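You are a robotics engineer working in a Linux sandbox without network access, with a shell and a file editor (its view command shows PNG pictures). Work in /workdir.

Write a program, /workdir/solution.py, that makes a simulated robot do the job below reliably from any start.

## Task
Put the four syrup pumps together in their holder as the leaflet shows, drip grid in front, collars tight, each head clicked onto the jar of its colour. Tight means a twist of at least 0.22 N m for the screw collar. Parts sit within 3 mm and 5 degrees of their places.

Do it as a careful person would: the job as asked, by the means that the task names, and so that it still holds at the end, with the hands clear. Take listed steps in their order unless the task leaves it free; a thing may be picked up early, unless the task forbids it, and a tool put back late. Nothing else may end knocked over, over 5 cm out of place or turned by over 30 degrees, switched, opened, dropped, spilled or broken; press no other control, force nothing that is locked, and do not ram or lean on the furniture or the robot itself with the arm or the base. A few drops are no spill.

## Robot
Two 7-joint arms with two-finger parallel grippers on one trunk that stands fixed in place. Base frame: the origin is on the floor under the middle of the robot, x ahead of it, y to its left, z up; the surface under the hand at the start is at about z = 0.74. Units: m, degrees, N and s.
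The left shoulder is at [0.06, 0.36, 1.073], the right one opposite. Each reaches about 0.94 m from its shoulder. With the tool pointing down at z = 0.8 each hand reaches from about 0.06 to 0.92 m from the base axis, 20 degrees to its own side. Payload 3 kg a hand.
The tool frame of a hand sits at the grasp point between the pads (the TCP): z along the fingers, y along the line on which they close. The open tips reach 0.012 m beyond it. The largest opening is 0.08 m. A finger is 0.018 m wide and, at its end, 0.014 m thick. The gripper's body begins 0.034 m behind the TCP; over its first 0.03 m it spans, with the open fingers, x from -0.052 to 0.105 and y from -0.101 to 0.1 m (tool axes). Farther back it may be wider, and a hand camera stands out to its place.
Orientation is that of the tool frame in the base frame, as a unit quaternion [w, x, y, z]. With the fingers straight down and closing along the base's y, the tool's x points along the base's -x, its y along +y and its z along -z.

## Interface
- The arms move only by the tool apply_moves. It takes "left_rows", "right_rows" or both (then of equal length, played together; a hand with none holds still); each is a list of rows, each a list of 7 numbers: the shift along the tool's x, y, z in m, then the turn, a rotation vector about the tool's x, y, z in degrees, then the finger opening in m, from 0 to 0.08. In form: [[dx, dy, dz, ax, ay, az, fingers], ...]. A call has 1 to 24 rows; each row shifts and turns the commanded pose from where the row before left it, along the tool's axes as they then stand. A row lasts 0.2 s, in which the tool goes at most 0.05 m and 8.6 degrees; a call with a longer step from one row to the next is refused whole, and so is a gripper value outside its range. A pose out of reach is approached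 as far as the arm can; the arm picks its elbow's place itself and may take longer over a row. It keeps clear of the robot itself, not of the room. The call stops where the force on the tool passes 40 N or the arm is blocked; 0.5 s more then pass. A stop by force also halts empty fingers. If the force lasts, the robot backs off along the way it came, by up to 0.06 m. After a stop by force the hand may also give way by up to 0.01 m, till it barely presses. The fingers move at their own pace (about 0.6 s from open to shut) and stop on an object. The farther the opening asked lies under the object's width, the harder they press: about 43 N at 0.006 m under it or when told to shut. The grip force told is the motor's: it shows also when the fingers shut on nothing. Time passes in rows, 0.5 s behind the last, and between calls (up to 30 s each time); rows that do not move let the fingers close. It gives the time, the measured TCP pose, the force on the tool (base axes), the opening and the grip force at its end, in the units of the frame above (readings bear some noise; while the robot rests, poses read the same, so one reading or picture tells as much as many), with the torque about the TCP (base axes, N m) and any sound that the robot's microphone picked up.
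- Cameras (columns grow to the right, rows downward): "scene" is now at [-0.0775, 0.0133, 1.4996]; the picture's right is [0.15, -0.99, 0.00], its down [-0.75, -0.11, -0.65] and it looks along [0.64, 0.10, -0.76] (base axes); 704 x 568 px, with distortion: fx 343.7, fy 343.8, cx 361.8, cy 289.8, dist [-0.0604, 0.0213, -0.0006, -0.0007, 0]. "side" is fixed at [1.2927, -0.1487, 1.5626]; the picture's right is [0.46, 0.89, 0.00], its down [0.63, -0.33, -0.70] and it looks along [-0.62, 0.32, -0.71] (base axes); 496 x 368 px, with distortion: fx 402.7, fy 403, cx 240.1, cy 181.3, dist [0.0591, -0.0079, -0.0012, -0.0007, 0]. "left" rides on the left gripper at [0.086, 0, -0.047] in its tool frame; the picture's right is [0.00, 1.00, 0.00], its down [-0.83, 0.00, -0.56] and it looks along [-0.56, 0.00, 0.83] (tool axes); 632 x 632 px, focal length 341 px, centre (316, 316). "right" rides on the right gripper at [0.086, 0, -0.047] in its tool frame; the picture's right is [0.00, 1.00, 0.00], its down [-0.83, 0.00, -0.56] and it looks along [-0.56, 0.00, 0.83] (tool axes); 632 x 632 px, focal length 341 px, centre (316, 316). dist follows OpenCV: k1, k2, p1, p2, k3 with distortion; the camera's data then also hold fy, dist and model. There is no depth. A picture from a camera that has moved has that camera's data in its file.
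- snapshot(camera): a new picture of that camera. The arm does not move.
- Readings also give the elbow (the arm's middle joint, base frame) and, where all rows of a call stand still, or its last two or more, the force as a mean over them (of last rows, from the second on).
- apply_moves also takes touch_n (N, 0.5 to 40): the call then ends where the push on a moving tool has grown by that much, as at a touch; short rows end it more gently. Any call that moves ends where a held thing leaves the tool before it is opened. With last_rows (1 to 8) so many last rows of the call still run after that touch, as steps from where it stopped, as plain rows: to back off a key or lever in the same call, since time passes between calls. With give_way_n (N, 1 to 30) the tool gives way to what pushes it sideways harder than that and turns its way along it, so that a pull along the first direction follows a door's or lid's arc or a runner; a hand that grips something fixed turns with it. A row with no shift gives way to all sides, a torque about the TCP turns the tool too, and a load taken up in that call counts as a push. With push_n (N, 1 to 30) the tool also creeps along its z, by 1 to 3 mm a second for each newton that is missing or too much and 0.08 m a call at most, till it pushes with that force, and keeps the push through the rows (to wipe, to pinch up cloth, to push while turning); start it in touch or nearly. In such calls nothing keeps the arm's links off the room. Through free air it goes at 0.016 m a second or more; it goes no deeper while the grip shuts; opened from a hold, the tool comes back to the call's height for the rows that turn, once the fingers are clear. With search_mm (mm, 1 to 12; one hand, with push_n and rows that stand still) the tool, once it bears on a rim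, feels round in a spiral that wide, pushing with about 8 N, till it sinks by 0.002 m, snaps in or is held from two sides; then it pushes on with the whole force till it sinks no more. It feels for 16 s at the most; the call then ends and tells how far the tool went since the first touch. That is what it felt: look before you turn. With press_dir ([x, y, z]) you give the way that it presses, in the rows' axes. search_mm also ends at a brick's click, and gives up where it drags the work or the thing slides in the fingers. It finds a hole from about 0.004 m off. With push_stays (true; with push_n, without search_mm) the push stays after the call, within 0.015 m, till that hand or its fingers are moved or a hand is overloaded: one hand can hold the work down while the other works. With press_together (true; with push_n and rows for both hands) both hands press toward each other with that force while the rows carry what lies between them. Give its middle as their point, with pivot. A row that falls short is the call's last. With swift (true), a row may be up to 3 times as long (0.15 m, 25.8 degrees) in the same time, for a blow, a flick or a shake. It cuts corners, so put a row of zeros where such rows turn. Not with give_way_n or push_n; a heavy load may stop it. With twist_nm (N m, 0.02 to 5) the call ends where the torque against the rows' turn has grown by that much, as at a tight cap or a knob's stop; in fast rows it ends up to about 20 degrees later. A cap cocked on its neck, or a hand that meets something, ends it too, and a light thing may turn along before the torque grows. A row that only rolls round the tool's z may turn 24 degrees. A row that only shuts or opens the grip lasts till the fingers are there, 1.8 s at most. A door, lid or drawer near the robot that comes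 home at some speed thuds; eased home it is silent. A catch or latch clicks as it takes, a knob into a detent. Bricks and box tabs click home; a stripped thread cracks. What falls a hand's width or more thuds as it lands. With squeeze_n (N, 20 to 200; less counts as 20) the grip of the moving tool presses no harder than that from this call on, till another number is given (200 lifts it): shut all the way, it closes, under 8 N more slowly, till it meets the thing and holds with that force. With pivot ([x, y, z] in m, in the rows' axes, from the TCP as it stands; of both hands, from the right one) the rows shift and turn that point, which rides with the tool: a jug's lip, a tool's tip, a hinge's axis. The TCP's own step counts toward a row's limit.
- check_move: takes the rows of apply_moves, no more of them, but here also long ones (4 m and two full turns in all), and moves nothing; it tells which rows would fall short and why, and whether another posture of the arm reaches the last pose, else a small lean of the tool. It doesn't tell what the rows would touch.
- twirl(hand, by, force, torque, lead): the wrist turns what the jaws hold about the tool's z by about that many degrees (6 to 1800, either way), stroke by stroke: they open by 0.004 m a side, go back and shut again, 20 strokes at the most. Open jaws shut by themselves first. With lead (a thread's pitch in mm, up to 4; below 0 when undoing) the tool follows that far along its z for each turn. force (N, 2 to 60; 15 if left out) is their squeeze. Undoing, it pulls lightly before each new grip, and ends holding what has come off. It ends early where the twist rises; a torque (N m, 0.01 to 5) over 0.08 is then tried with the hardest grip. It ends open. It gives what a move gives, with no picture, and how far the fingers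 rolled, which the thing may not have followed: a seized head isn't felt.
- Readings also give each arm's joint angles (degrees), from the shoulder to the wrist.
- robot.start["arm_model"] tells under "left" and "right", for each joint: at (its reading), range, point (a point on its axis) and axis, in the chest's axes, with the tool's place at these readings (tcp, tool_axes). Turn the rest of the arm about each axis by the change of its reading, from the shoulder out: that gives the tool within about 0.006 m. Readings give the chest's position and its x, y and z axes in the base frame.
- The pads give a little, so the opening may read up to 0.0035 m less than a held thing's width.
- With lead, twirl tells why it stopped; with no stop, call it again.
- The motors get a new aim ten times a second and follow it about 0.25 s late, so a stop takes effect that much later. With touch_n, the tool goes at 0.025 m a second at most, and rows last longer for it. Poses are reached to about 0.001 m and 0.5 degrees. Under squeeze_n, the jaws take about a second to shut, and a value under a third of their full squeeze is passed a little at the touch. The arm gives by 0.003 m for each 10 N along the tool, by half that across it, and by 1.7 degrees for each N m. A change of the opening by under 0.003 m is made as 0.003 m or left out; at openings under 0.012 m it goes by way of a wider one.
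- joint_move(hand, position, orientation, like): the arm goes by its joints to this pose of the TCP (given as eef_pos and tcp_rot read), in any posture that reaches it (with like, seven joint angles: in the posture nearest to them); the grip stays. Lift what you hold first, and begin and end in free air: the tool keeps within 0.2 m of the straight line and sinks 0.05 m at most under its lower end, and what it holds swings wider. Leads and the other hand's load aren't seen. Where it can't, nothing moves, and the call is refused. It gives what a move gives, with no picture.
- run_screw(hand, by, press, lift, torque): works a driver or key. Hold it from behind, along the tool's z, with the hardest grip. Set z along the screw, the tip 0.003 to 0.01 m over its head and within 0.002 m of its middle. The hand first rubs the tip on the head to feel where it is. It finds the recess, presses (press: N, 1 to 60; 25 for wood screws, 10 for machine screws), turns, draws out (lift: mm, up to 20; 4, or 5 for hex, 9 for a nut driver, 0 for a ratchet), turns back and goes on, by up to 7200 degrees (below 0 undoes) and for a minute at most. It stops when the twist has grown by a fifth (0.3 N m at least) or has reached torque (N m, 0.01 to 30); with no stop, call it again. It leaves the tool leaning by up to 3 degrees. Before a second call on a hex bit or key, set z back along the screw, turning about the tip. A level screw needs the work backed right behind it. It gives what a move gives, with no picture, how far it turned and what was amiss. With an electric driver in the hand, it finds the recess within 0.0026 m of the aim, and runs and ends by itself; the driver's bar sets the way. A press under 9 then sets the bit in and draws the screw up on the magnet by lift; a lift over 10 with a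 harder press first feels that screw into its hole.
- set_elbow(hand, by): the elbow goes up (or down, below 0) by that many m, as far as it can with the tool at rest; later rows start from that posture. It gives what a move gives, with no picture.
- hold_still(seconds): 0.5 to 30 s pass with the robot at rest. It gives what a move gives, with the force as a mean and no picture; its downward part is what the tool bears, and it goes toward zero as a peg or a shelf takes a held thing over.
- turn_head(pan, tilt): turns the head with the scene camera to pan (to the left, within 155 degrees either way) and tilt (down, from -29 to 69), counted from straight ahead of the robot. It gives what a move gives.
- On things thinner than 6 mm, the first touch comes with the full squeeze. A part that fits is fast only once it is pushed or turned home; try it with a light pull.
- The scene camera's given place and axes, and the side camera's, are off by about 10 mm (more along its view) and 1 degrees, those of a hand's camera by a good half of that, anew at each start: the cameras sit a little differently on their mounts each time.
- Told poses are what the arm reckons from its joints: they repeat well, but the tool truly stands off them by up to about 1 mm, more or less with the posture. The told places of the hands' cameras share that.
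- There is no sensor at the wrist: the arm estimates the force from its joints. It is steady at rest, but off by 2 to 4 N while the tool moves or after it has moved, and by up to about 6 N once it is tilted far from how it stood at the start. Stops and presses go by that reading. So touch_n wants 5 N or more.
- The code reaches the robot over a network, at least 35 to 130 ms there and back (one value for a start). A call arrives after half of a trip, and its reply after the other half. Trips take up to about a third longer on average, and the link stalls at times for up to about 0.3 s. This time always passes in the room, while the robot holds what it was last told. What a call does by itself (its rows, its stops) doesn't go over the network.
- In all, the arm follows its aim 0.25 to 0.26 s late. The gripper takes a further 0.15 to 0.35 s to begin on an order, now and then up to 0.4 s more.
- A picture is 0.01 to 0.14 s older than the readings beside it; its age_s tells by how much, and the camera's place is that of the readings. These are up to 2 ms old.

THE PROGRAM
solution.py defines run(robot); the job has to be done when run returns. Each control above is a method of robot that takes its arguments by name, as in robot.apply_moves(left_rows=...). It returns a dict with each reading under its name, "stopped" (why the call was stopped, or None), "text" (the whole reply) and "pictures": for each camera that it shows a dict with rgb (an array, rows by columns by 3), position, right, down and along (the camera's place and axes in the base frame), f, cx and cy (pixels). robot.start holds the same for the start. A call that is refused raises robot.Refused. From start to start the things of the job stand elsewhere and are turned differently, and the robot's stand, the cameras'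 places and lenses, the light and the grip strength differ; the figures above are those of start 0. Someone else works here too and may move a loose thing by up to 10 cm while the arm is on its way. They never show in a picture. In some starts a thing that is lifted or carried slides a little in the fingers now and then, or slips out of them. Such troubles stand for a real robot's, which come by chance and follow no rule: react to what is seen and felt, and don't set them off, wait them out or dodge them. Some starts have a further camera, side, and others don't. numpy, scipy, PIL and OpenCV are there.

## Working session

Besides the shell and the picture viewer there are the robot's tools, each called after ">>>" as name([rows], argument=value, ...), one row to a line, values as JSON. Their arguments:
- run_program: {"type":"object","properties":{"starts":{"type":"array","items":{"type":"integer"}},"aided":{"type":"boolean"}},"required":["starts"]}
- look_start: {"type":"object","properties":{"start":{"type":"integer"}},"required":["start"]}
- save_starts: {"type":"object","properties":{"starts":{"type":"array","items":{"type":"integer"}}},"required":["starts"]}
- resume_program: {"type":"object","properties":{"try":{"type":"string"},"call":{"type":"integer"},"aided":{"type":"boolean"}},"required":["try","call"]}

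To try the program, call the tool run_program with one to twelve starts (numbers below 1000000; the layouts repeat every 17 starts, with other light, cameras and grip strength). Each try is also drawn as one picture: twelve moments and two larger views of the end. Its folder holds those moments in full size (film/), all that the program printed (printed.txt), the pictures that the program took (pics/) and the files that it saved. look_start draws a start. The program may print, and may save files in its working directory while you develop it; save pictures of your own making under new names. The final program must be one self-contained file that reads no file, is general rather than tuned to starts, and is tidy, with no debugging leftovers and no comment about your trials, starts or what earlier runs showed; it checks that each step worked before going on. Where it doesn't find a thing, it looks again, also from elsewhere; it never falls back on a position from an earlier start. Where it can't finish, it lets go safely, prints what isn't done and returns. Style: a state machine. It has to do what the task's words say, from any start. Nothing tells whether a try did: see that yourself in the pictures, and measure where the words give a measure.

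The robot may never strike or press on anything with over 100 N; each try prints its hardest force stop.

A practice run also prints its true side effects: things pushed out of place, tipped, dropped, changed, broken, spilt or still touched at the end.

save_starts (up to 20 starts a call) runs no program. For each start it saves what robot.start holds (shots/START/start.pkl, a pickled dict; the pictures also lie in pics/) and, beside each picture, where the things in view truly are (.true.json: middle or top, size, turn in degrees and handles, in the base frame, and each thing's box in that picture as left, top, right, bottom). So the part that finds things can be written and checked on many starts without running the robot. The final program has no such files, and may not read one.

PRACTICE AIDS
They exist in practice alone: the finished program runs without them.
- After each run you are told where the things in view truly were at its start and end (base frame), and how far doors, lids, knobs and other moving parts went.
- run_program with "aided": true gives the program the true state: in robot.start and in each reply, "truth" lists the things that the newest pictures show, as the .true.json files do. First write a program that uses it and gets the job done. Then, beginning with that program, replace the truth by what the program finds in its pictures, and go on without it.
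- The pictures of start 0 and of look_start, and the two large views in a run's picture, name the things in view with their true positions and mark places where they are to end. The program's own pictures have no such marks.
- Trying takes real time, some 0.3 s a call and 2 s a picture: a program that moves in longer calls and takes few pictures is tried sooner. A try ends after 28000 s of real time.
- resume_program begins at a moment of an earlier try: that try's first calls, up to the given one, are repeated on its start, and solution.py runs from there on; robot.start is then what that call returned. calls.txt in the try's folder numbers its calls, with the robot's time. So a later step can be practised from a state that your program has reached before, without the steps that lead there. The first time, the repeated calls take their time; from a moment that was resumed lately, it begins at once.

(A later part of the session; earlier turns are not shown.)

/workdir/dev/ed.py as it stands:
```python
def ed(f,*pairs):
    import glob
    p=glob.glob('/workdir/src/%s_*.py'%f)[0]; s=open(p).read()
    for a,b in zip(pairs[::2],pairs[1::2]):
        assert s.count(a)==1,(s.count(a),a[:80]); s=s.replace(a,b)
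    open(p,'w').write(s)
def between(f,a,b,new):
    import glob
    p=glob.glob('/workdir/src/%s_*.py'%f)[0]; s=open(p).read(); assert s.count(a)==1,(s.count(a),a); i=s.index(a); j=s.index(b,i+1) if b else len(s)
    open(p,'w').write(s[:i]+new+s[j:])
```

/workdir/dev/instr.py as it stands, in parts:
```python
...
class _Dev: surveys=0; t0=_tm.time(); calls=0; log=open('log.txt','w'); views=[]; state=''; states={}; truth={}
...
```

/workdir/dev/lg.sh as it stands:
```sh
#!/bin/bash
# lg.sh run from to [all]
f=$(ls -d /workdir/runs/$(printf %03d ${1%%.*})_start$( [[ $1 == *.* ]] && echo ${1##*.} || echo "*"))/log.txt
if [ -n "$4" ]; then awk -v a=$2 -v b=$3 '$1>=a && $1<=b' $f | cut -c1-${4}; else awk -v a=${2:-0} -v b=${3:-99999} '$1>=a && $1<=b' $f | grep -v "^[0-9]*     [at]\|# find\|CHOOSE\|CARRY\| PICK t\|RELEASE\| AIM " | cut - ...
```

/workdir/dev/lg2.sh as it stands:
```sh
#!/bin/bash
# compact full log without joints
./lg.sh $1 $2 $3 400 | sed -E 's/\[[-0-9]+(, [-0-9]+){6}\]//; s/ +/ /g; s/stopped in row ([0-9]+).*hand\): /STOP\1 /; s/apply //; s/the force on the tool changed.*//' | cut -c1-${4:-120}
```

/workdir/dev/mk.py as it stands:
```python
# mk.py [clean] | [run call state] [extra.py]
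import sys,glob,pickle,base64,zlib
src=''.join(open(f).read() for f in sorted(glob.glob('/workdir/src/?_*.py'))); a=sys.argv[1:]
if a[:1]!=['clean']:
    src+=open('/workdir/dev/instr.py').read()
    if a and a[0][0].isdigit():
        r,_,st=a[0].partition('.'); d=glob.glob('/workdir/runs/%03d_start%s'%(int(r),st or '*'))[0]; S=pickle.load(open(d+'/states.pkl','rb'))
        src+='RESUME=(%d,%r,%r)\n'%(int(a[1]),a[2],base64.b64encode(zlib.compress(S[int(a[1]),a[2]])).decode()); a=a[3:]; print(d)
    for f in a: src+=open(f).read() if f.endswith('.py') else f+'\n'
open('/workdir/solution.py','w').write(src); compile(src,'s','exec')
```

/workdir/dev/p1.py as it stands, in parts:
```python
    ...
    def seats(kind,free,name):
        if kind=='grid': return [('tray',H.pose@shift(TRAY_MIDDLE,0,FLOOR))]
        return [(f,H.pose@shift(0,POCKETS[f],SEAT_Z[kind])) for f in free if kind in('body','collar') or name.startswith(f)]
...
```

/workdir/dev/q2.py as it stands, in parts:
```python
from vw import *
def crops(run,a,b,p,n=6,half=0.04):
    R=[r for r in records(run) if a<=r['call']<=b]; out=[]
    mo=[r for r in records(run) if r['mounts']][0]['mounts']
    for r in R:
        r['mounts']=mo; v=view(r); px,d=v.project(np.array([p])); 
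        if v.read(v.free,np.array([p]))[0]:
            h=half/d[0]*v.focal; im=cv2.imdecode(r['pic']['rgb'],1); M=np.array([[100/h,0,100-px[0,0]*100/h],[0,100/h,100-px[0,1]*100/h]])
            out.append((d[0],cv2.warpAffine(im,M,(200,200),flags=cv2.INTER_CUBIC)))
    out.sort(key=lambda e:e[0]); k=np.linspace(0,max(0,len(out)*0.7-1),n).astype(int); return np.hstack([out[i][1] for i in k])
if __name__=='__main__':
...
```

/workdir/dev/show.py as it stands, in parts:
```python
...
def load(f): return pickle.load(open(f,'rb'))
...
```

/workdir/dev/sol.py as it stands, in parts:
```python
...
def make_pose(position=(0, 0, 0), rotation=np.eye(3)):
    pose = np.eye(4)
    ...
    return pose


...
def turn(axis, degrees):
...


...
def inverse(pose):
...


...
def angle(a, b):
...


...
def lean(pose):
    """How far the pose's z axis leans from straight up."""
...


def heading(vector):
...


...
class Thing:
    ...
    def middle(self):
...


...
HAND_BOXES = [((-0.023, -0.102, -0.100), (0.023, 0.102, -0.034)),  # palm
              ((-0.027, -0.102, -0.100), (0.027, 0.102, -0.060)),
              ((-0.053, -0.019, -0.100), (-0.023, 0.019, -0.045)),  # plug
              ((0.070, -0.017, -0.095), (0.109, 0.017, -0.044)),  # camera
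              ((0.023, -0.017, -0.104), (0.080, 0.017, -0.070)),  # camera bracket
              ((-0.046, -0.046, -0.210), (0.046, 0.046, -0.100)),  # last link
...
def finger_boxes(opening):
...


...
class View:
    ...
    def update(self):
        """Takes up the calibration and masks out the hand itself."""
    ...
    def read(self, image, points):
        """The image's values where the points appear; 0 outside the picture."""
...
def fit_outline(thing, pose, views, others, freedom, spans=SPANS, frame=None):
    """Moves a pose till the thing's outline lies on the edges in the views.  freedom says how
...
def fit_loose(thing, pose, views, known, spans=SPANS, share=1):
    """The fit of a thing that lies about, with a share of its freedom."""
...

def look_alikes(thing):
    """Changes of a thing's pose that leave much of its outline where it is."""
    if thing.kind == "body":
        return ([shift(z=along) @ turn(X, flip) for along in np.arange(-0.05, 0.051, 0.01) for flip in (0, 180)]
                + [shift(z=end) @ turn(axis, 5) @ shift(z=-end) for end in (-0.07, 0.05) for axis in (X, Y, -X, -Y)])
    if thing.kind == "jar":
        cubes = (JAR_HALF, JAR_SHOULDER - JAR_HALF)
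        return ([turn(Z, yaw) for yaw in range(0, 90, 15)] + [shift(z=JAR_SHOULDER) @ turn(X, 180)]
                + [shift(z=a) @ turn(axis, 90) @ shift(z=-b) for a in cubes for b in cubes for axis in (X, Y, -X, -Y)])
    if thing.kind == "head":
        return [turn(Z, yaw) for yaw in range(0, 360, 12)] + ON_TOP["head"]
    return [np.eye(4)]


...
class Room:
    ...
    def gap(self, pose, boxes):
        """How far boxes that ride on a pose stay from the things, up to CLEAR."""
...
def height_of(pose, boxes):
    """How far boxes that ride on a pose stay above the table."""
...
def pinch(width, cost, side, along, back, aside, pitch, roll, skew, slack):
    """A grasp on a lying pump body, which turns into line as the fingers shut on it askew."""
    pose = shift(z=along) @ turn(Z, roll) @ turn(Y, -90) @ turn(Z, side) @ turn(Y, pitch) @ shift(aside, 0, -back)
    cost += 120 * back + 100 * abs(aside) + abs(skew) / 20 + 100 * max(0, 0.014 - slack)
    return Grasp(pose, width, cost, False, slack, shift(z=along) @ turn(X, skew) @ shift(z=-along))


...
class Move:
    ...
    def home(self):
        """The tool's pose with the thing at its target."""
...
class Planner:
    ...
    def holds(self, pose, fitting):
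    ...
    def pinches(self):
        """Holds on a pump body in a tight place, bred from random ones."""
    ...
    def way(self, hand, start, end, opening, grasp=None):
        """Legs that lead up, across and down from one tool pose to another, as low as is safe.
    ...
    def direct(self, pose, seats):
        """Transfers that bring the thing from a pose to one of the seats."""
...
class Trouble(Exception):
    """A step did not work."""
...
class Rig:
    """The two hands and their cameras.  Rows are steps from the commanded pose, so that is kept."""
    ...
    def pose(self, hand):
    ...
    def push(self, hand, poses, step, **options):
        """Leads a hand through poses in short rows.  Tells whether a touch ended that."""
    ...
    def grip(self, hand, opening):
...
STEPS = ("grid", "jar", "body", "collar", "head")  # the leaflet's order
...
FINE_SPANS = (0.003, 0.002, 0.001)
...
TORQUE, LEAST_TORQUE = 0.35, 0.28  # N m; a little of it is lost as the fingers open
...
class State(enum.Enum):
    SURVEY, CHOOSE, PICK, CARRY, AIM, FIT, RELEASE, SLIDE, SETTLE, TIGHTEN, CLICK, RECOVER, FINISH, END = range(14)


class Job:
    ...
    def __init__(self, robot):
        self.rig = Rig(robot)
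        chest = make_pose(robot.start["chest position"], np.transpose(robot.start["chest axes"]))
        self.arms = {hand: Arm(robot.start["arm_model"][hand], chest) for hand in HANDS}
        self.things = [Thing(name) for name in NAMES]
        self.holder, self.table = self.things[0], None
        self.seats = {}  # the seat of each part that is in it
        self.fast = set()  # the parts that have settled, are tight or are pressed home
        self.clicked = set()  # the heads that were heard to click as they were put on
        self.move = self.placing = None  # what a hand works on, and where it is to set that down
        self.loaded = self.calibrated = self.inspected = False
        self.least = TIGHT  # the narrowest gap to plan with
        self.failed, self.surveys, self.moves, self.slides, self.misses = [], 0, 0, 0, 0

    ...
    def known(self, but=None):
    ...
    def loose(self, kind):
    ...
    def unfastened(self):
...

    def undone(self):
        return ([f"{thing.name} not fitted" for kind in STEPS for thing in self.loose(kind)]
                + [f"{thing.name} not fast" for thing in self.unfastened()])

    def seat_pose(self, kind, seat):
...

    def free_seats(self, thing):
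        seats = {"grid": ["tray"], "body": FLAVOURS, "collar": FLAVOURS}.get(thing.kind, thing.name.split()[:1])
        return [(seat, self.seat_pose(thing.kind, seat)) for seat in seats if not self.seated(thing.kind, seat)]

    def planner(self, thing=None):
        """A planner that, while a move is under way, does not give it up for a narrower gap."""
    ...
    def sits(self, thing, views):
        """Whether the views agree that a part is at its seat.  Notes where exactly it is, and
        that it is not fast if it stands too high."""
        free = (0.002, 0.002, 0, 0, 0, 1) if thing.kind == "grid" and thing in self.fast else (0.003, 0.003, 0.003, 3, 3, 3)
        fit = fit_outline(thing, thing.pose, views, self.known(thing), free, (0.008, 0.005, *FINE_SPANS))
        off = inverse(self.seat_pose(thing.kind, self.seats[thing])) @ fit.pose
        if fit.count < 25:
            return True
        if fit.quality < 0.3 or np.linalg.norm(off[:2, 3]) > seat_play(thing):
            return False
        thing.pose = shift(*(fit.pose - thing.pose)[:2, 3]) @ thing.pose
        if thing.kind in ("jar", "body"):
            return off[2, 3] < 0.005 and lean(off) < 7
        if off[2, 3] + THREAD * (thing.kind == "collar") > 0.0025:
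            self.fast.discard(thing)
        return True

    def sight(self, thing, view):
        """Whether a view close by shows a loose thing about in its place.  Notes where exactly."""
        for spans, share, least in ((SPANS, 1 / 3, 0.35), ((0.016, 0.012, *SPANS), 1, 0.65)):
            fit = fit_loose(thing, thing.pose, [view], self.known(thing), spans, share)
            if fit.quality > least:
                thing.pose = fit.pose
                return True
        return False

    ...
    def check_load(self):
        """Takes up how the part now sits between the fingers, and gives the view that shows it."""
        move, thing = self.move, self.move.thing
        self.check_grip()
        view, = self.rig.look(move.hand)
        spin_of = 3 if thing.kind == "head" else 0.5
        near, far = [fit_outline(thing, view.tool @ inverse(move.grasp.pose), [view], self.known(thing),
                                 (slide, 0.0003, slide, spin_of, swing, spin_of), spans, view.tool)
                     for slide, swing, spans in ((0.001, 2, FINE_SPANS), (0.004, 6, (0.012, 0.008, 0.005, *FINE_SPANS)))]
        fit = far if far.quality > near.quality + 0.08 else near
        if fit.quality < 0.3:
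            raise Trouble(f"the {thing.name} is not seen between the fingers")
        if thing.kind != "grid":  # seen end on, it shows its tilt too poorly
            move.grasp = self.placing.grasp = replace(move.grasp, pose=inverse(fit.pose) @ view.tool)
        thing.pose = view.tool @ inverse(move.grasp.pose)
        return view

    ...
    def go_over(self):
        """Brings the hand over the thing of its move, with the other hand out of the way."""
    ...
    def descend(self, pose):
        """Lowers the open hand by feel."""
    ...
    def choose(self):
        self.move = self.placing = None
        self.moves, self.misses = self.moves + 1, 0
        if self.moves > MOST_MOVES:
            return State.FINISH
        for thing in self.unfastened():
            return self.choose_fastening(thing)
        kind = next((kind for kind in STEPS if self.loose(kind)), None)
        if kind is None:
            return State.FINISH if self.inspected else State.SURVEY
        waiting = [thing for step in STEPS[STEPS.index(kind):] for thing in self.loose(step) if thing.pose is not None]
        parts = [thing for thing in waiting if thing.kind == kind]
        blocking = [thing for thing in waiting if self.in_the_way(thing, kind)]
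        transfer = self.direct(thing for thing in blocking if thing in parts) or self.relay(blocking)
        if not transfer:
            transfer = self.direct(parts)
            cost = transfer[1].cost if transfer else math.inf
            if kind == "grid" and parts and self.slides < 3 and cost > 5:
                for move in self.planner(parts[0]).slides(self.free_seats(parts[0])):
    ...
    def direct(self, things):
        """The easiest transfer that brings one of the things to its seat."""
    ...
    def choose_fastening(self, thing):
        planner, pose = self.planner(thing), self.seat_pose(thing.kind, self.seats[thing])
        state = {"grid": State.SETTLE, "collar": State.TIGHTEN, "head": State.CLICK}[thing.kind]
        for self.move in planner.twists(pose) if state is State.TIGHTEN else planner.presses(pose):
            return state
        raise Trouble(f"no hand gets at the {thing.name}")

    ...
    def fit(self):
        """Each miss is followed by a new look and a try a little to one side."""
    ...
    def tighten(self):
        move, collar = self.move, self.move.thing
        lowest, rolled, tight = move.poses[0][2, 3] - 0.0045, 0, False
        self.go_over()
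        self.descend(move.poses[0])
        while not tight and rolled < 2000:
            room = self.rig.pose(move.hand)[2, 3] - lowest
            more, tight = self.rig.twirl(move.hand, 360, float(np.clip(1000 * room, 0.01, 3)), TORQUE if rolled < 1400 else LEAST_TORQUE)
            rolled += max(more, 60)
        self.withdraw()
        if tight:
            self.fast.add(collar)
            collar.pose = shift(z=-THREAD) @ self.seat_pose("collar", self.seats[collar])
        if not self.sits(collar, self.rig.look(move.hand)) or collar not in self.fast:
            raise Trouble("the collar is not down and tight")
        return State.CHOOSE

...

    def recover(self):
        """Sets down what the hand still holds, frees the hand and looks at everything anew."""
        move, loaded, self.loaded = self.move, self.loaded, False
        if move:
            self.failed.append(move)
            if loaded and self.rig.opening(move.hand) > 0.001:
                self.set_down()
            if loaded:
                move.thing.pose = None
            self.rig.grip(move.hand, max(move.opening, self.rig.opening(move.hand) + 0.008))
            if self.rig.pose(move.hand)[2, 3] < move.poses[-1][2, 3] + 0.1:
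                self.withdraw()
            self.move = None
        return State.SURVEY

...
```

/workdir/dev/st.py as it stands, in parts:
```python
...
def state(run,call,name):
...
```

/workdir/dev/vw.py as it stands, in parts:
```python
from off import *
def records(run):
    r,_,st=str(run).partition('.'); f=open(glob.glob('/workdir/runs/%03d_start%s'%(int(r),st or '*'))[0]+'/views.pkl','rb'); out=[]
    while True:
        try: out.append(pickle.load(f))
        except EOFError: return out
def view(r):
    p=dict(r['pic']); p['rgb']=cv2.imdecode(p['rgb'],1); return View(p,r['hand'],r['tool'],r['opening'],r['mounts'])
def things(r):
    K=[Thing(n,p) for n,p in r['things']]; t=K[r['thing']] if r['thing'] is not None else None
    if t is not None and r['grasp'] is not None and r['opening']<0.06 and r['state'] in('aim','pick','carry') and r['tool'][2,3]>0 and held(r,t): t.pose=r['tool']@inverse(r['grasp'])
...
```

View /tmp/a.png

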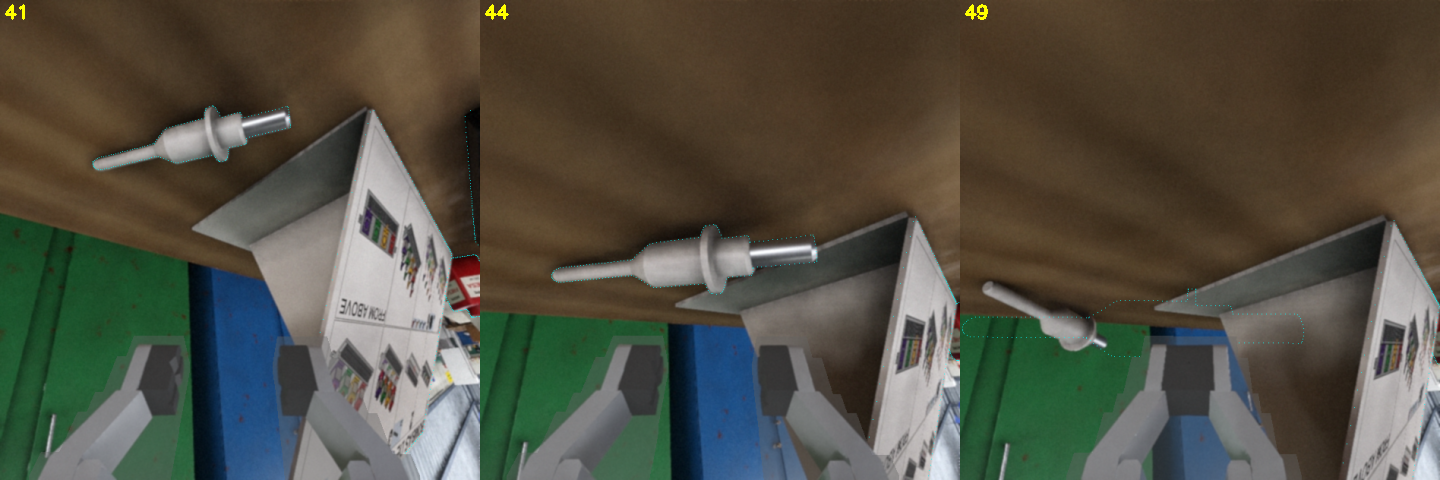

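```bash
cd /workdir/dev; cat st.py | head -30; cat > p8.py <<'EOF'
from st import *
run,call=sys.argv[1],int(sys.argv[2]); p=np.array(eval(sys.argv[3]))
j=state(run,call,'choose'); t=min([t for t in j.things if t.pose is not None],key=lambda t:np.linalg.norm(t.middle[:2]-p))
print(t.name,t.middle.round(3),t.pose[:3,2].round(2)); pl=j.planner(t)
def show(m):
    g=m.grasp; print('  ',m.hand,'w%.4f c%.2f'%(g.width,m.cost),(g.pose[:3,3]*1e3).round(),'skew %.0f'%angle(g.swing,np.eye(4)),'lean %.0f roll %.0f'%(180-lean(m.poses[0]),math.degrees(math.asin(m.poses[0][2,1]))),'slack %.3f'%g.slack,'gap %.4f'%min(pl.room.gap(q,HAND_BOXES+finger_boxes(m.opening)) for q in m.poses),'tips %.4f'%height_of(m.poses[0],finger_boxes(m.opening)))
H=pl.holds(t.pose,False); print('holds',len(H)); [show(m) for m in H[:5]]
if t.kind=='body':
    P=pl.pinches(); print('pinches',len(P)); seen={}
    for m in P:
        seen[m.grasp.width]=seen.get(m.grasp.width,0)+1
        if seen[m.grasp.width]<4: show(m)
EOF
python p8.py 36.3 37 "(0.917,-0.235)"; ./lg2.sh 36.10 345 366 170 | tail -22
```

```text
from vw import *
_s=open('/workdir/dev/instr.py').read(); exec(_s[_s.index('def _unplain'):_s.index('for _s in State')])
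np.set_printoptions(precision=4,suppress=True,linewidth=170)
def state(run,call,name):
    r,_,st=str(run).partition('.'); d=glob.glob('/workdir/runs/%03d_start%s'%(int(r),st or '*'))[0]
    S=pickle.load(open(d+'/states.pkl','rb')); j=object.__new__(Job); D=_unplain(pickle.loads(S[call,name]),{})
    j.rig=object.__new__(Rig); j.rig.mounts,j.rig.commanded,j.rig.fingers=D.pop('rig'); j.rig.pose=lambda h:j.rig.commanded[h]; j.__dict__.update(D); return j
body [ 0.917 -0.235  0.752] [-0.89  0.44  0.13]
holds 0
pinches 13
   right w0.0030 c2.92 [ 21. -12.  16.] skew 17 lean 29 roll 7 slack 0.034 gap 0.0119 tips 0.0175
   right w0.0030 c2.92 [ 21. -12.  16.] skew 17 lean 29 roll 7 slack 0.033 gap 0.0119 tips 0.0175
   right w0.0030 c2.93 [ 21. -12.  16.] skew 17 lean 28 roll 7 slack 0.034 gap 0.0120 tips 0.0175
   right w0.0114 c4.49 [ 7.  0. 58.] skew 35 lean 22 roll -4 slack 0.021 gap 0.0031 tips 0.0106
   right w0.0114 c4.77 [ 7.  0. 58.] skew 35 lean 21 roll -4 slack 0.020 gap 0.0026 tips 0.0108
   right w0.0114 c5.13 [ 6.  0. 53.] skew 35 lean 26 roll -4 slack 0.034 gap 0.0023 tips 0.0089
347 RELEASE t679 right body
348 r 1 [0.6568, 0.1056, 0.8832] [0.9, -0.3, 2.4] 0.0351 
349 r 9 [0.6562, 0.1052, 0.9498] [2.6, -2.0, -2.6] 0.0351 
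351 # sits body q1.00 n50 [ 0.4 -0. -0.6] [0. 0.2 0.1] err [-0.8 1.9 0.4]
351 CHOOSE t684
351 plan PICK right body [ 0.817 -0.271 0.756] lean5 c1.1 [ 3. 0. 55.] skew0 yellow c4.2 cpu0
351 PICK t684 right body
352 r 13 [0.8163, -0.2718, 0.8882] [-1.2, 3.2, 0.1] 0.0251 
353 set_e r 0 [0.8164, -0.2713, 0.8882] [-1.3, 3.1, -0.3] 0.0251 
355 # sight body q0.84 n187 [ 0.5 0.1 -0.1] [0.1 0.6 0.1] err [-0.8 1. 0.4]
356 r 24 T8 [0.8181, -0.2707, 0.7923] [0.5, 0.2, 1.0] 0.0251 
357 r 2 T8 [0.8177, -0.2704, 0.7839] [-0.5, -0.6, 1.6] 0.0251 
359 # sight body q0.77 n127 [ 0.2 0.3 -0.4] [ 0.1 -0. -0.1] err [-1. 0.7 0.9]
360 r 8 T8 [0.8179, -0.2706, 0.7545] [-0.4, -0.2, 1.6] 0.0251 
361 r 1 [0.8179, -0.2707, 0.7545] [-0.3, -0.3, 1.8] 0.0108 
362 r 5 [0.8179, -0.2699, 0.7841] [-0.7, 0.2, -0.8] 0.0108 
364 # check_load body q0.00 n6 [0. 0. 0.] [ 0. -0. 0.] err [-0.9 1.3 1.3]
364 # check_load body q0.00 n6 [0. 0. 0.] [ 0. -0. 0.] err [-0.9 1.3 1.3]
364 !!! TROUBLE the body is not seen between the fingers
364 RECOVER t703 right body
365 r 5 [0.8182, -0.2697, 0.8141] [0.6, 1.8, -1.3] 0.0108 
366 r 3 [0.8181, -0.2691, 0.8383] [-0.2, 0.7, 0.2] 0.0108 
```

```bash
cd /workdir/dev; grep -H "plan PICK.*body.* skew[1-9]" ../runs/0[23]*/log.txt | grep -v " 16.\] skew" | cut -c9-150 | head; cat > /tmp/e.py <<'EOF'
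import sys; sys.path.insert(0,'/workdir/dev')
from ed import *
ed('e','''    """A grasp on a lying pump body, which turns into line as the fingers shut on it askew."""''','''    """A grasp on a lying pump body, which turns into line as the fingers shut on it askew, or may
    roll away if that is on its flange."""''','''+ abs(skew) / 20 + 100 * max(0, 0.014 - slack)
''','''+ 100 * max(0, 0.014 - slack) + 10 * slack
    cost += (skew / 6) ** 2 if side % 180 else abs(skew) / 20
''')
ed('g','''        if fit.quality < 0.3:
            raise Trouble(f"the {thing.name} is not seen between the fingers")
        if thing.kind != "grid":  # seen end on, it shows its tilt too poorly
''','''        if fit.quality < 0.3 and fit.count > 15:
            raise Trouble(f"the {thing.name} is not seen between the fingers")
        if fit.count > 15 and thing.kind != "grid":  # seen end on, the grid shows its tilt too poorly
''')
EOF
python /tmp/e.py; python mk.py; python p8.py 36.3 37 "(0.917,-0.235)" & python p8.py 36.13 60 "(0.9,-0.297)" > /tmp/o2; wait; cat /tmp/o2
```

```text
028_start1/log.txt:37   plan PICK right body [ 0.926 -0.288  0.76 ] lean27 c3.3 [6. 0. 2.] skew8 None c4.0 cpu16
028_start12/log.txt:37   plan PICK right body [ 0.904 -0.184  0.759] lean27 c2.6 [  7.  -1. -13.] skew9 None c4.0 cpu9
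028_start15/log.txt:103   plan PICK right body [ 0.864 -0.383  0.763] lean30 c3.2 [ 3.  1. 60.] skew16 None c3.9 cpu26
028_start9/log.txt:85   plan PICK right body [ 0.858 -0.176  0.756] lean10 c1.5 [ 3. -0. -6.] skew19 None c2.2 cpu19
032_start18/log.txt:214   plan PICK right body [ 0.925 -0.287  0.76 ] lean26 c2.8 [ 7. -0.  5.] skew1 None c3.6 cpu17
032_start32/log.txt:103   plan PICK right body [ 0.864 -0.382  0.763] lean33 c3.1 [ 3.  1. 60.] skew15 None c3.8 cpu26
033_start35/log.txt:37   plan PICK right body [ 0.925 -0.289  0.757] lean26 c2.9 [1. 0. 1.] skew7 None c4.2 cpu15
033_start35/log.txt:43   plan PICK right body [ 0.925 -0.288  0.76 ] lean26 c2.7 [7. 0. 5.] skew4 None c3.3 cpu13
033_start43/log.txt:62   plan PICK right body [ 0.858 -0.177  0.756] lean10 c1.5 [ 3. -0. -6.] skew18 None c2.2 cpu21
036_start1/log.txt:59   plan PICK right body [ 0.926 -0.288  0.759] lean27 c3.3 [6. 0. 2.] skew8 None c4.1 cpu20
body [ 0.917 -0.235  0.752] [-0.89  0.44  0.13]
holds 0
pinches 15
   right w0.0030 c4.41 [ 20. -12.  16.] skew 5 lean 37 roll 8 slack 0.014 gap 0.0049 tips 0.0175
   right w0.0030 c4.42 [ 21. -12.  16.] skew 6 lean 36 roll 8 slack 0.014 gap 0.0055 tips 0.0178
   right w0.0030 c4.44 [ 20. -12.  16.] skew 6 lean 36 roll 8 slack 0.014 gap 0.0055 tips 0.0176
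   right w0.0114 c4.88 [ 6. -1. 59.] skew 35 lean 25 roll -14 slack 0.021 gap 0.0040 tips 0.0049
   right w0.0114 c4.92 [ 6. -1. 58.] skew 35 lean 26 roll -13 slack 0.022 gap 0.0038 tips 0.0053
   right w0.0114 c5.06 [ 6. -1. 59.] skew 35 lean 25 roll -13 slack 0.022 gap 0.0033 tips 0.0055
body [ 0.9   -0.297  0.752] [-0.31  0.94  0.13]
holds 1
   right w0.0030 c6.01 [23. -6. 16.] skew 0 lean 17 roll -8 slack 0.014 gap 0.0003 tips 0.0212
pinches 12
   right w0.0030 c3.56 [24. -5. 16.] skew 1 lean 15 roll -8 slack 0.017 gap 0.0043 tips 0.0219
   right w0.0030 c3.58 [24. -5. 16.] skew 1 lean 15 roll -8 slack 0.017 gap 0.0040 tips 0.0217
   right w0.0030 c3.63 [24. -5. 16.] skew 0 lean 15 roll -8 slack 0.016 gap 0.0039 tips 0.0218
   right w0.0114 c4.20 [ 4. -2. 58.] skew 27 lean 18 roll -16 slack 0.030 gap 0.0056 tips 0.0027
   right w0.0114 c4.25 [ 5. -2. 59.] skew 26 lean 19 roll -16 slack 0.030 gap 0.0052 tips 0.0026
   right w0.0114 c4.29 [ 5. -2. 58.] skew 26 lean 20 roll -17 slack 0.030 gap 0.0052 tips 0.0022
```

```bash
cd /workdir/dev; grep -n "yellow head\|green head\|TROUBLE\|  @" ../runs/036_start10/log.txt | cut -d: -f2- | awk '$1>880' | grep -v "watch\|CARRY\|AIM t\|PICK t" | sed 's/  */ /g' | cut -c1-165 | awk '!(/check_load/ && p==$1){print} {p=$1}' | tail -64
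```

```text
1014 # sight yellow head q0.50 n122 [0.5 0.2 0. ] [0. 0. 0.1] err [-3.1 -8.1 0. ]
1019 # check_load yellow head q0.40 n77 [ 0.3 -0.2 0.2] [-0.1 0. 0. ] err [-3.3 -7.6 0.3]
1025 # check_load yellow head q0.41 n79 [ 0.1 0.7 -0.1] [-0. -0.1 -1.7] err [ 0.7 -9.4 -0.1]
1025 FIT t2103 left yellow head
1029 RELEASE t2112 left yellow head
1034 # sits yellow head q0.56 n122 [ 0.2 -0.3 -0.1] [-0.3 -0.1 -0.6] err [ 1.1 -9. 0.1]
1034 plan CLICK left yellow head [0.655 0.195 0.92 ] lean0 c0.0 cpu0
1034 CLICK t2118 left yellow head
1042 # sits yellow head q0.50 n129 [-0.1 -0.2 -0. ] [-0.3 -0.1 0.4] err [ 1.2 -8.6 0. ]
1042 plan PICK right green head [0.529 0.14 0.767] lean30 c1.5 [-0. -4. 1.] skew0 None c2.8 cpu20
1046 # sight green head q0.85 n122 [-0.2 0. 0. ] [-0. -0. -0.6] err [-0.1 0.6 0. ]
1049 # sight green head q0.71 n130 [-0.9 0.2 0. ] [ 0. -0. 1.4] err [0.8 0.4 0. ]
1054 # check_load green head q0.89 n90 [ 0.4 -0.3 -0.6] [-1.1 -0. -0.5] err [-0.4 1.3 0.8]
1061 # check_load green head q0.91 n91 [ 0.2 -0.5 -0.5] [-0.2 -0.7 0.3] err [-1.3 2. 0.7]
1061 FIT t2187 right green head
1062 RELEASE t2191 right green head
1066 # sight green head q0.96 n128 [ 0. 3. -1.5] [-0.7 0.1 3. ] err [-1. 2. 1.7]
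1066 plan PICK right green head [0.461 0.151 0.762] lean20 c1.6 [-2. -7. 7.] skew0 None c2.2 cpu1
1070 # sight green head q0.93 n128 [-0.3 1.4 -1.3] [ 0.7 0.4 -0. ] err [-0.7 0.6 2.9]
1074 # sight green head q0.88 n123 [0.1 0.4 1.2] [-0.5 -0.6 -0.2] err [-0.9 0.1 1.8]
1079 # check_load green head q0.99 n105 [-0.1 -0.2 -0.2] [-0.3 0.1 0.2] err [-0.9 0.2 1. ]
1083 # check_load green head q0.99 n105 [-0.1 -0.2 0.2] [-0.4 0. -0. ] err [-0.7 1.3 0.9]
1083 FIT t2222 right green head
1084 RELEASE t2226 right green head
1088 # sight green head q0.02 n110 [ 0.4 -0.7 0. ] [ 0. 0. -0.3] err [ 0.6 -20.3 -2. ]
1088 # sight green head q0.25 n128 [ 1.9 -23. 0. ] [ 0. 0. -5.3] err [-0.9 2. -2. ]
1088 !!! TROUBLE the green head is not where it was put
1088 RECOVER t2232 right green head
1129 # sits yellow head q0.48 n1321 [ 0.2 -2. -1.8] [ 0.5 -4.7 3.6] err [ 1. -6.7 1.8]
1129 # find green head [(0.83, 0.459, 0.135, 0.755, 84)]
1129 @ [('green head', [0.441, 0.119, 0.752], 90)]
1129 plan PICK right green head [0.461 0.129 0.763] lean15 c1.4 [-2. -7. 7.] skew0 None c2.0 cpu1
1133 # sight green head q0.95 n128 [-0.5 1.7 -2.6] [ 1.5 1.3 -0.1] err [-0.1 0.9 3.1]
1137 # sight green head q0.93 n123 [0.1 0.4 1.3] [ 1.5 -0. 0.3] err [-0.2 0.5 1.8]
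1142 # check_load green head q0.91 n106 [-0.4 0.5 -0.6] [-0.5 -0.2 -1.4] err [-0.8 -0.4 1.9]
1146 # check_load green head q0.96 n81 [-0.5 0.8 0.7] [-0.1 1.7 -0.9] err [-1.1 1.9 2.2]
1149 # check_load green head q0.98 n81 [ 0.1 -0.3 0. ] [0.5 0.6 0.1] err [-0.8 1.9 2. ]
1149 FIT t2335 right green head
1150 RELEASE t2339 right green head
1154 # sight green head q0.43 n108 [-4. -0.1 0. ] [0. 0. 0.9] err [ 4. -3.9 0. ]
1154 plan PICK right green head [0.455 0.131 0.757] lean0 c0.0 [ 0. 0. 17.] skew0 green c0.2 cpu0
1157 # sight green head q0.48 n132 [0.4 0.2 0. ] [0. 0. 0.2] err [ 3.6 -4.1 0. ]
1161 # sight green head q0.42 n128 [ 0.1 -0. 0. ] [0. 0. 0.1] err [ 3.4 -4.1 0. ]
1166 # check_load green head q0.36 n73 [-0.1 -0.2 -0.7] [-0.6 -0.7 0. ] err [ 2.7 -4.9 0.2]
1171 # check_load green head q0.27 n82 [-0.1 0.1 0.2] [ 0.3 0. -0.1] err [ 1.3 -5.3 1.4]
1171 !!! TROUBLE the green head is not seen between the fingers
1171 RECOVER t2370 right green head
1216 # sits yellow head q0.50 n1320 [-1.2 -1.1 -1.6] [ 0.2 -5. 2.5] err [ 1.1 -7.1 1.6]
1216 # find green head [(0.86, 0.462, 0.12, 0.74, 0)]
1216 @ []
1216 plan PICK right green head [0.462 0.12 0.757] lean0 c0.0 [ 0. 0. 17.] skew0 green c0.1 cpu0
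1220 # sight green head q0.98 n136 [-0.1 0.8 -0. ] [ 0. 0. -0.1] err [-0.4 0.5 0. ]
1224 # sight green head q0.87 n121 [ 0.1 0.2 -0. ] [ 0. 0. -0.1] err [-0.5 0.4 0. ]
1229 # check_load green head q1.00 n76 [ 0.3 0.1 -0.5] [-0.4 0.7 -0.1] err [-1.1 0.2 0.2]
1234 # check_load green head q0.99 n76 [ 0.1 -0. 0.1] [-0. 0.3 0.1] err [-0.8 0.6 0.1]
1234 FIT t2456 right green head
1240 RELEASE t2468 right green head
1245 # sits green head q0.96 n127 [ 0.9 0.2 -0.7] [ 0.3 0.3 -0.2] err [-1.4 0.5 0.7]
1245 plan CLICK left green head [0.655 0.104 0.92 ] lean0 c0.0 cpu0
1245 CLICK t2475 left green head
1254 # sits green head q0.98 n128 [-0. 1.1 0.3] [-0. 0.3 0.1] err [-0.3 -0.6 -0.3]
1292 # sits yellow head q0.49 n1305 [-0.9 -1.6 -1.8] [ 0.7 -5.3 4.4] err [ 0.9 -6.5 1.8]
1292 # sits green head q0.84 n1159 [-0.1 -1.1 0.3] [-0.2 0.6 0.2] err [-0.2 0.5 -0.3]
1292 @ []
```

```bash
cd /workdir/dev; cat > /tmp/e.py <<'EOF'
import sys; sys.path.insert(0,'/workdir/dev')
from ed import *
ed('d','''def look_alikes(thing):''','''def any_way_round(fitter, thing, pose, *rest):
    """A fitter's fit.  A head of which only the round part fits is tried with its spout turned every way."""
    fit = fitter(thing, pose, *rest)
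    if thing.kind == "head" and 0.15 < fit.quality < 0.7:
        other = max((fitter(thing, pose @ turn(Z, yaw), *rest) for yaw in range(10, 360, 10)), key=quality_of)
        return other if other.quality > fit.quality + 0.15 else fit
    return fit


def look_alikes(thing):''')
ed('g','''        fit = fit_outline(thing, thing.pose, views, self.known(thing), free, (0.008, 0.005, *FINE_SPANS))
''','''        fit = any_way_round(fit_outline, thing, thing.pose, views, self.known(thing), free, (0.008, 0.005, *FINE_SPANS))
''','''            fit = fit_loose(thing, thing.pose, [view], self.known(thing), spans, share)
''','''            fit = any_way_round(fit_loose, thing, thing.pose, [view], self.known(thing), spans, share)
''','''        near, far = [fit_outline(thing, view.tool @ inverse(move.grasp.pose), [view], self.known(thing),
                                 (slide, 0.0003, slide, spin_of, swing, spin_of), spans, view.tool)
''','''        near, far = [any_way_round(fit_outline, thing, view.tool @ inverse(move.grasp.pose), [view], self.known(thing),
                                   (slide, 0.0003, slide, spin_of, swing, spin_of), spans, view.tool)
''')
EOF
python /tmp/e.py; python mk.py; grep "find\|  @\|TROUBLE\|plan" ../runs/036_start11/log.txt | tail -22 | sed 's/  */ /g' | cut -c1-170; grep "find stand" ../runs/036_start{11,40}/log.txt | cut -c1-150; python - <<'EOF'
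from q2 import *
from PIL import Image
Image.fromarray(crops('36.11',608,646,(0.631,-0.158,0.752),6,0.1)).save('/tmp/a.png')
EOF
```

```text
212 plan PICK left purple jar [0.772 0.383 0.82 ] lean0 c0.0 [ 0. 0. 80.] skew0 purple c0.3 cpu1
237 plan PICK left green jar [0.866 0.449 0.821] lean10 c0.4 [ 0. 0. 81.] skew0 green c0.9 cpu1
262 plan PICK right body [0.39 0.048 0.76 ] lean38 c0.5 [ 0. 0. 51.] skew0 purple c1.2 cpu2
287 plan PICK right body [0.5 0.078 0.759] lean23 c0.1 [ 0. 0. 51.] skew0 red c1.6 cpu2
311 plan PICK left body [ 0.49 -0.247 0.759] lean8 c0.0 [ 0. 0. 51.] skew0 green c1.9 cpu3
338 plan PICK right body [ 0.67 -0.41 0.758] lean10 c0.0 [ 0. 0. 51.] skew0 None c0.2 cpu2
363 plan PICK right body [ 0.47 -0.17 0.758] lean39 c0.4 [ 0. 0. 51.] skew0 yellow c1.3 cpu1
388 plan PICK right collar [ 0.78 -0.402 0.764] lean0 c0.0 [ 0. 0. 24.] skew0 purple c0.8 cpu9
406 !!! TROUBLE dropped on purpose
447 # find collar [(0.67, 0.709, -0.235, 0.837, 1)]
447 @ []
447 plan PICK right collar [ 0.709 -0.235 0.861] lean1 c0.0 [ 0. 0. 24.] skew0 purple c0.7 cpu10
470 plan TIGHTEN right collar [ 0.656 -0.087 0.865] lean0 c0.6 cpu0
478 plan PICK left collar [ 0.579 -0.188 0.764] lean0 c0.2 [ 0. 0. 24.] skew0 green c0.9 cpu7
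497 !!! TROUBLE dropped on purpose
537 # find collar [(0.65, 0.633, -0.158, 0.742, 7)]
537 @ []
537 plan PICK right collar [ 0.514 -0.46 0.764] lean0 c0.2 [ 0. 0. 24.] skew0 green c1.1 cpu15
561 plan TIGHTEN right collar [0.656 0.004 0.865] lean0 c0.6 cpu0
570 plan PICK left collar [ 0.589 -0.285 0.766] lean20 c0.8 [ 0. 0. 26.] skew0 yellow c1.6 cpu13
598 plan TIGHTEN right collar [0.657 0.094 0.865] lean0 c0.6 cpu0
645 @ []
../runs/036_start11/log.txt:37   # find stand [(0.91, 0.705, -0.261, 0.74, 0)]
../runs/036_start40/log.txt:37   # find stand [(0.91, 0.705, -0.21, 0.74, 0)]
```

View /tmp/a.png

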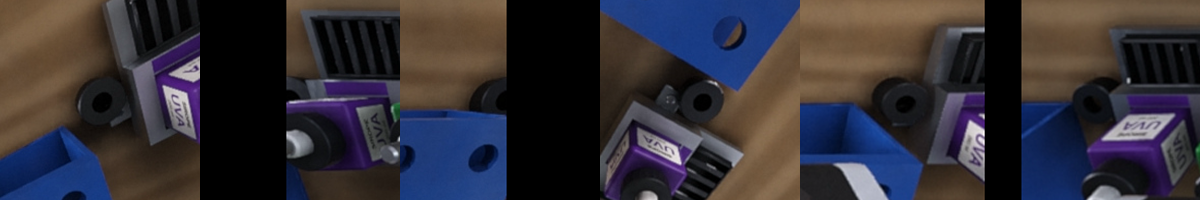

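```bash
cd /workdir/runs; for d in 02[7-9]_* 03[0-6]_*; do [ -f $d/log.txt ] && awk -v d=$d '/plan PICK/{p=$0} /held thing left/ && /TROUBLE/{gsub(/ +/," ",p); gsub(/ +/," ",q); split(p,a,"lean"); print d, substr(a[1],1,60), "|", substr(q,1,48)} {q=$0}' $d/log.txt; done | cut -c1-150; grep -B6 -A1 "passed its limit" 036_start40/log.txt | sed 's/  */ /g' | cut -c1-150 | head -20;  grep "STOP4[0-9]" 036_start6/log.txt | cut -c1-150
```

```text
028_start13 319 plan PICK left body [ 0.423 -0.183 0.759]  | 333 apply l 7 [0.4232, -0.1838, 0.9228] [0.0, 0.
028_start9 275 plan PICK left green jar [0.762 0.516 0.82 ]  | 287 apply l 5 [0.7616, 0.5161, 0.9465] [-1.0, -0
032_start23 140 plan PICK left grid [0.78 0.133 0.765]  | 213 apply l 8 [0.7506, 0.1012, 0.8173] [-1.0, -1
032_start25 228 plan PICK left grid [0.539 0.059 0.766]  | 285 apply l 4 [0.7193, 0.0587, 0.8155] [0.1, -0.
032_start25 1056 plan PICK left collar [0.832 0.136 0.765]  | 1120 apply l 15 T6 [0.5199, 0.1009, 0.773] [0.2,
032_start32 280 plan PICK left green jar [0.892 0.373 0.821]  | 295 apply l 5 [0.7059, -0.0452, 0.8703] [-2.9, -
032_start32 1301 plan PICK left collar [ 0.5 -0.04 0.764]  | 1371 apply l 11 [0.5009, -0.039, 0.7939] [-1.6, 
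033_start35 253 plan PICK left green jar [0.837 0.416 0.82 ]  | 266 apply l 18 [0.8079, 0.3381, 0.9493] [-0.4, 2
033_start35 383 plan PICK left body [ 0.509 -0.05 0.759]  | 397 apply l 6 [0.5085, -0.0503, 0.9135] [-0.4, 0
033_start35 490 plan PICK right body [0.41 0.05 0.76]  | 504 apply r 6 [0.4113, 0.0518, 0.9121] [-1.5, -0
036_start1 84 plan PICK right body [ 0.749 -0.414 0.772]  | 96 apply r 5 [0.751, -0.4152, 0.902] [-0.7, 2.7,
036_start1 249 plan PICK left green jar [0.837 0.419 0.82 ]  | 258 apply l 5 [0.8376, 0.4189, 0.8503] [0.7, -0.
036_start1 301 plan PICK left purple jar [0.739 0.367 0.821]  | 315 apply l 5 [0.7381, 0.367, 0.9497] [1.5, 0.2,
036_start1 1147 plan PICK right green head [0.48 0.076 0.762]  | 1163 apply r 15 [0.4808, 0.08, 0.7897] [0.7, 0.8
036_start10 681 plan PICK left collar [ 0.614 -0.091 0.76 ]  | 696 apply l 15 [0.5702, -0.0453, 0.8912] [0.3, -
036_start10 846 plan PICK left yellow head [0.64 0.608 0.757]  | 861 apply l 5 [0.6442, 0.5267, 0.916] [0.1, 2.2,
036_start13 179 plan PICK left green jar [0.723 0.439 0.82 ]  | 192 apply l 18 [0.7194, 0.3705, 0.9489] [0.3, 0.
036_start40 161 plan PICK left yellow jar [0.68 0.378 0.82 ]  | 177 apply l 10 [0.6669, 0.259, 0.8764] [0.4, 0.0
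036_start40 330 plan PICK left purple jar [0.677 0.498 0.82 ]  | 343 apply l 5 [0.6753, 0.498, 0.9504] [-0.6, -0.
036_start5 380 plan PICK left collar [ 0.454 -0.122 0.764]  | 396 apply l 6 [0.4529, -0.1208, 0.9126] [1.7, -1
036_start5 673 plan PICK left purple head [0.697 0.56 0.757]  | 687 apply l 14 [0.681, 0.3557, 0.9367] [-0.6, -2
245 PICK t396 left green jar
246 apply l 15 [0.7663, 0.501, 0.8907] [-1.5, 0.4, -0.9] 0.0699 [-10, 42, -2, 84, 1, 54, 4]
248 # sight green jar q0.78 n167 [-0.1 -0.8 0. ] [ 0. 0. -0.2] err [-0.2 -0.6 0. ]
249 apply l 11 T8 [0.768, 0.5004, 0.8513] [0.1, -0.6, 1.3] 0.0699 [-10, 46, -2, 84, 1, 51, 4]
251 # sight green jar q0.89 n154 [-0.1 -0.2 0. ] [ 0. 0. -0.3] err [-0.1 -0.4 0. ]
252 apply l 8 T8 [0.7673, 0.4999, 0.8192] [0.4, -0.1, -0.7] 0.0699 [-10, 49, -1, 83, 2, 48, 3]
253 apply l 1 [0.7673, 0.5001, 0.8192] [0.3, 0.0, 0.1] 0.0559 [-10, 48, -1, 83, 2, 48, 3] stopped in row 1 (left hand): the force on the tool passed i
253 !!! TROUBLE the hand was stopped: stopped in row 1 (left hand): the force on the tool passed its limit at 40 N (the readings are from after the st
253 RECOVER t409 left green jar
```

```bash
cd /workdir/dev; grep -n "views.pkl" *.py | cut -c1-220; cat mk.py
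```

```text
instr.py:82:    robot=_Robot(robot); _Dev.vf=open('views.pkl','wb'); t0=_tm.time()
vw.py:3:    r,_,st=str(run).partition('.'); f=open(glob.glob('/workdir/runs/%03d_start%s'%(int(r),st or '*'))[0]+'/views.pkl','rb'); out=[]
# mk.py [clean] | [run call state] [extra.py]
import sys,glob,pickle,base64,zlib
src=''.join(open(f).read() for f in sorted(glob.glob('/workdir/src/?_*.py'))); a=sys.argv[1:]
if a[:1]!=['clean']:
    src+=open('/workdir/dev/instr.py').read()
    if a and a[0][0].isdigit():
        r,_,st=a[0].partition('.'); d=glob.glob('/workdir/runs/%03d_start%s'%(int(r),st or '*'))[0]; S=pickle.load(open(d+'/states.pkl','rb'))
        src+='RESUME=(%d,%r,%r)\n'%(int(a[1]),a[2],base64.b64encode(zlib.compress(S[int(a[1]),a[2]])).decode()); a=a[3:]; print(d)
    for f in a: src+=open(f).read() if f.endswith('.py') else f+'\n'
open('/workdir/solution.py','w').write(src); compile(src,'s','exec')
```

```bash
cd /workdir/dev; grep -n "vf" instr.py | cut -c1-330; sed -n '/^def run/,$p' instr.py | cut -c1-220
```

```text
19:                   things=[(t.name,t.pose) for t in j.things],thing=j.things.index(j.move.thing) if j.move else None,grasp=j.move.grasp.pose if j.move and j.move.grasp else None),_Dev.vf); _Dev.vf.flush()
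82:    robot=_Robot(robot); _Dev.vf=open('views.pkl','wb'); t0=_tm.time()
def run(robot):
    robot=_Robot(robot); _Dev.vf=open('views.pkl','wb'); t0=_tm.time()
    if RESUME:
        _Dev.calls,first,blob=RESUME; j=_Dev.job=object.__new__(Job); d=_unplain(_pk.loads(_zl.decompress(_b64.b64decode(blob))),{})
        if 'left_eef_pos' not in robot.start: robot.start=robot._r.hold_still(seconds=0.5); _Dev.calls+=1
        mounts,cmd,fing=d.pop('rig'); j.__dict__.update(d); j.rig=Rig(robot); j.rig.mounts,j.rig.commanded,j.rig.fingers=mounts,cmd,fing
        sv=j.survey
        def once(): del j.survey; return State[first.upper()]
        j.survey=once
    else: j=_Dev.job=Job(robot)
    if HOOK: HOOK(j)
    try: j.run()
    except Exception:
        import traceback; L(traceback.format_exc()); print('CRASH',traceback.format_exc()[-250:])
    print('calls',_Dev.calls,'t %.0f real %.0f cpu %.0f'%(j.rig.readings['time'],_tm.time()-t0,_tm.process_time()))
```

```bash
cd /workdir/dev; python - <<'EOF'
s=open('instr.py').read()
s=s.replace("_Dev.vf); _Dev.vf.flush()","_Dev.vf); _Dev.vf.flush(); _Dev.vf=_Dev.vf if _Dev.vf.tell()<3e7 else open('views%05d.pkl'%_Dev.calls,'wb')")
s=s.replace("j.__dict__.update(d); j.rig=Rig(robot)","j.__dict__.update({'turns':0,**d}); j.rig=Rig(robot)")
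open('instr.py','w').write(s)
s=open('vw.py').read()
a=s.index('def records'); b=s.index('def view(')
s=s[:a]+'''def records(run):
    r,_,st=str(run).partition('.'); out=[]
    for n in sorted(glob.glob(glob.glob('/workdir/runs/%03d_start%s'%(int(r),st or '*'))[0]+'/views*.pkl')):
        f=open(n,'rb')
        while True:
            try: out.append(pickle.load(f))
            except EOFError: break
    return out
'''+s[b:]
open('vw.py','w').write(s)
from ed import *
ed('g','''SETTLE, TIGHTEN, CLICK, RECOVER, FINISH, END = range(14)''','''SETTLE, TIGHTEN, CLICK, SWIVEL, RECOVER, FINISH, END = range(15)''',
'''self.slides, self.misses = [], 0, 0, 0, 0''','''self.slides, self.turns, self.misses = [], 0, 0, 0, 0, 0''',
'''    def undone(self):
        return ([f"{thing.name} not fitted" for kind in STEPS for thing in self.loose(kind)]
                + [f"{thing.name} not fast" for thing in self.unfastened()])
''','''    def askew(self):
        """The heads whose spouts do not point to the front."""
        return [thing for thing in self.seats if thing.kind == "head" and angle(thing.pose, self.holder.pose) > 3.5]

    def undone(self):
        return ([f"{thing.name} not fitted" for kind in STEPS for thing in self.loose(kind)]
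                + [f"{thing.name} not fast" for thing in self.unfastened()] + [f"{thing.name} askew" for thing in self.askew()])
''','''        if thing.kind in ("jar", "body"):
            return off[2, 3]''','''        if thing.kind == "head":
            thing.pose = thing.pose @ turn(Z, heading(fit.pose[:, 0]) - heading(thing.pose[:, 0]))
        if thing.kind in ("jar", "body"):
            return off[2, 3]''','''            return self.choose_fastening(thing)
''','''            return self.choose_fastening(thing)
        for head in self.askew() if self.turns < 6 else ():
            for self.move, self.placing in self.planner(head).direct(head.pose, [(self.seats[head], self.seat_of(head))]):
                return State.SWIVEL
''','''    def free_seats(self, thing):''','''    def seat_of(self, thing):
        return self.seat_pose(thing.kind, self.seats[thing])

    def free_seats(self, thing):''','inverse(self.seat_pose(thing.kind, self.seats[thing])) @','inverse(self.seat_of(thing)) @',
'self.planner(thing), self.seat_pose(thing.kind, self.seats[thing])','self.planner(thing), self.seat_of(thing)',
'self.seat_pose("collar", self.seats[collar])','self.seat_of(collar)',
'''    def recover(self):''','''    def swivel(self):
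        """Turns a head on its stem till the spout points to the front."""
        move, self.turns = self.move, self.turns + 1
        self.go_over()
        self.descend(move.poses[0])
        self.rig.grip(move.hand, move.grasp.width - 0.004)
        self.rig.push(move.hand, [make_pose(move.poses[0][:3, 3], self.placing.home[:3, :3])], 0.002, twist_nm=LEAST_TORQUE)
        return State.RELEASE

    def recover(self):''')
EOF
python mk.py && python smoke.py | head -1; grep -n "^125[0-9] [A-Z]\|^129[0-9] [A-Z]" ../runs/036_start10/log.txt; python mk.py 36.10 1042 choose 'def HOOK(j):
    h=[t for t in j.things if t.name=="yellow head"][0]; print(j.sits(h,j.rig.look("left")),angle(h.pose,j.holder.pose))
    def pick(): return State.END
    j.pick=pick'
```

```text
smoke ok
1158:1254 CHOOSE t2497
1159:1254 SURVEY t2497
1167:1292 CHOOSE t2536
1168:1292 FINISH t2536
/workdir/runs/036_start10
```

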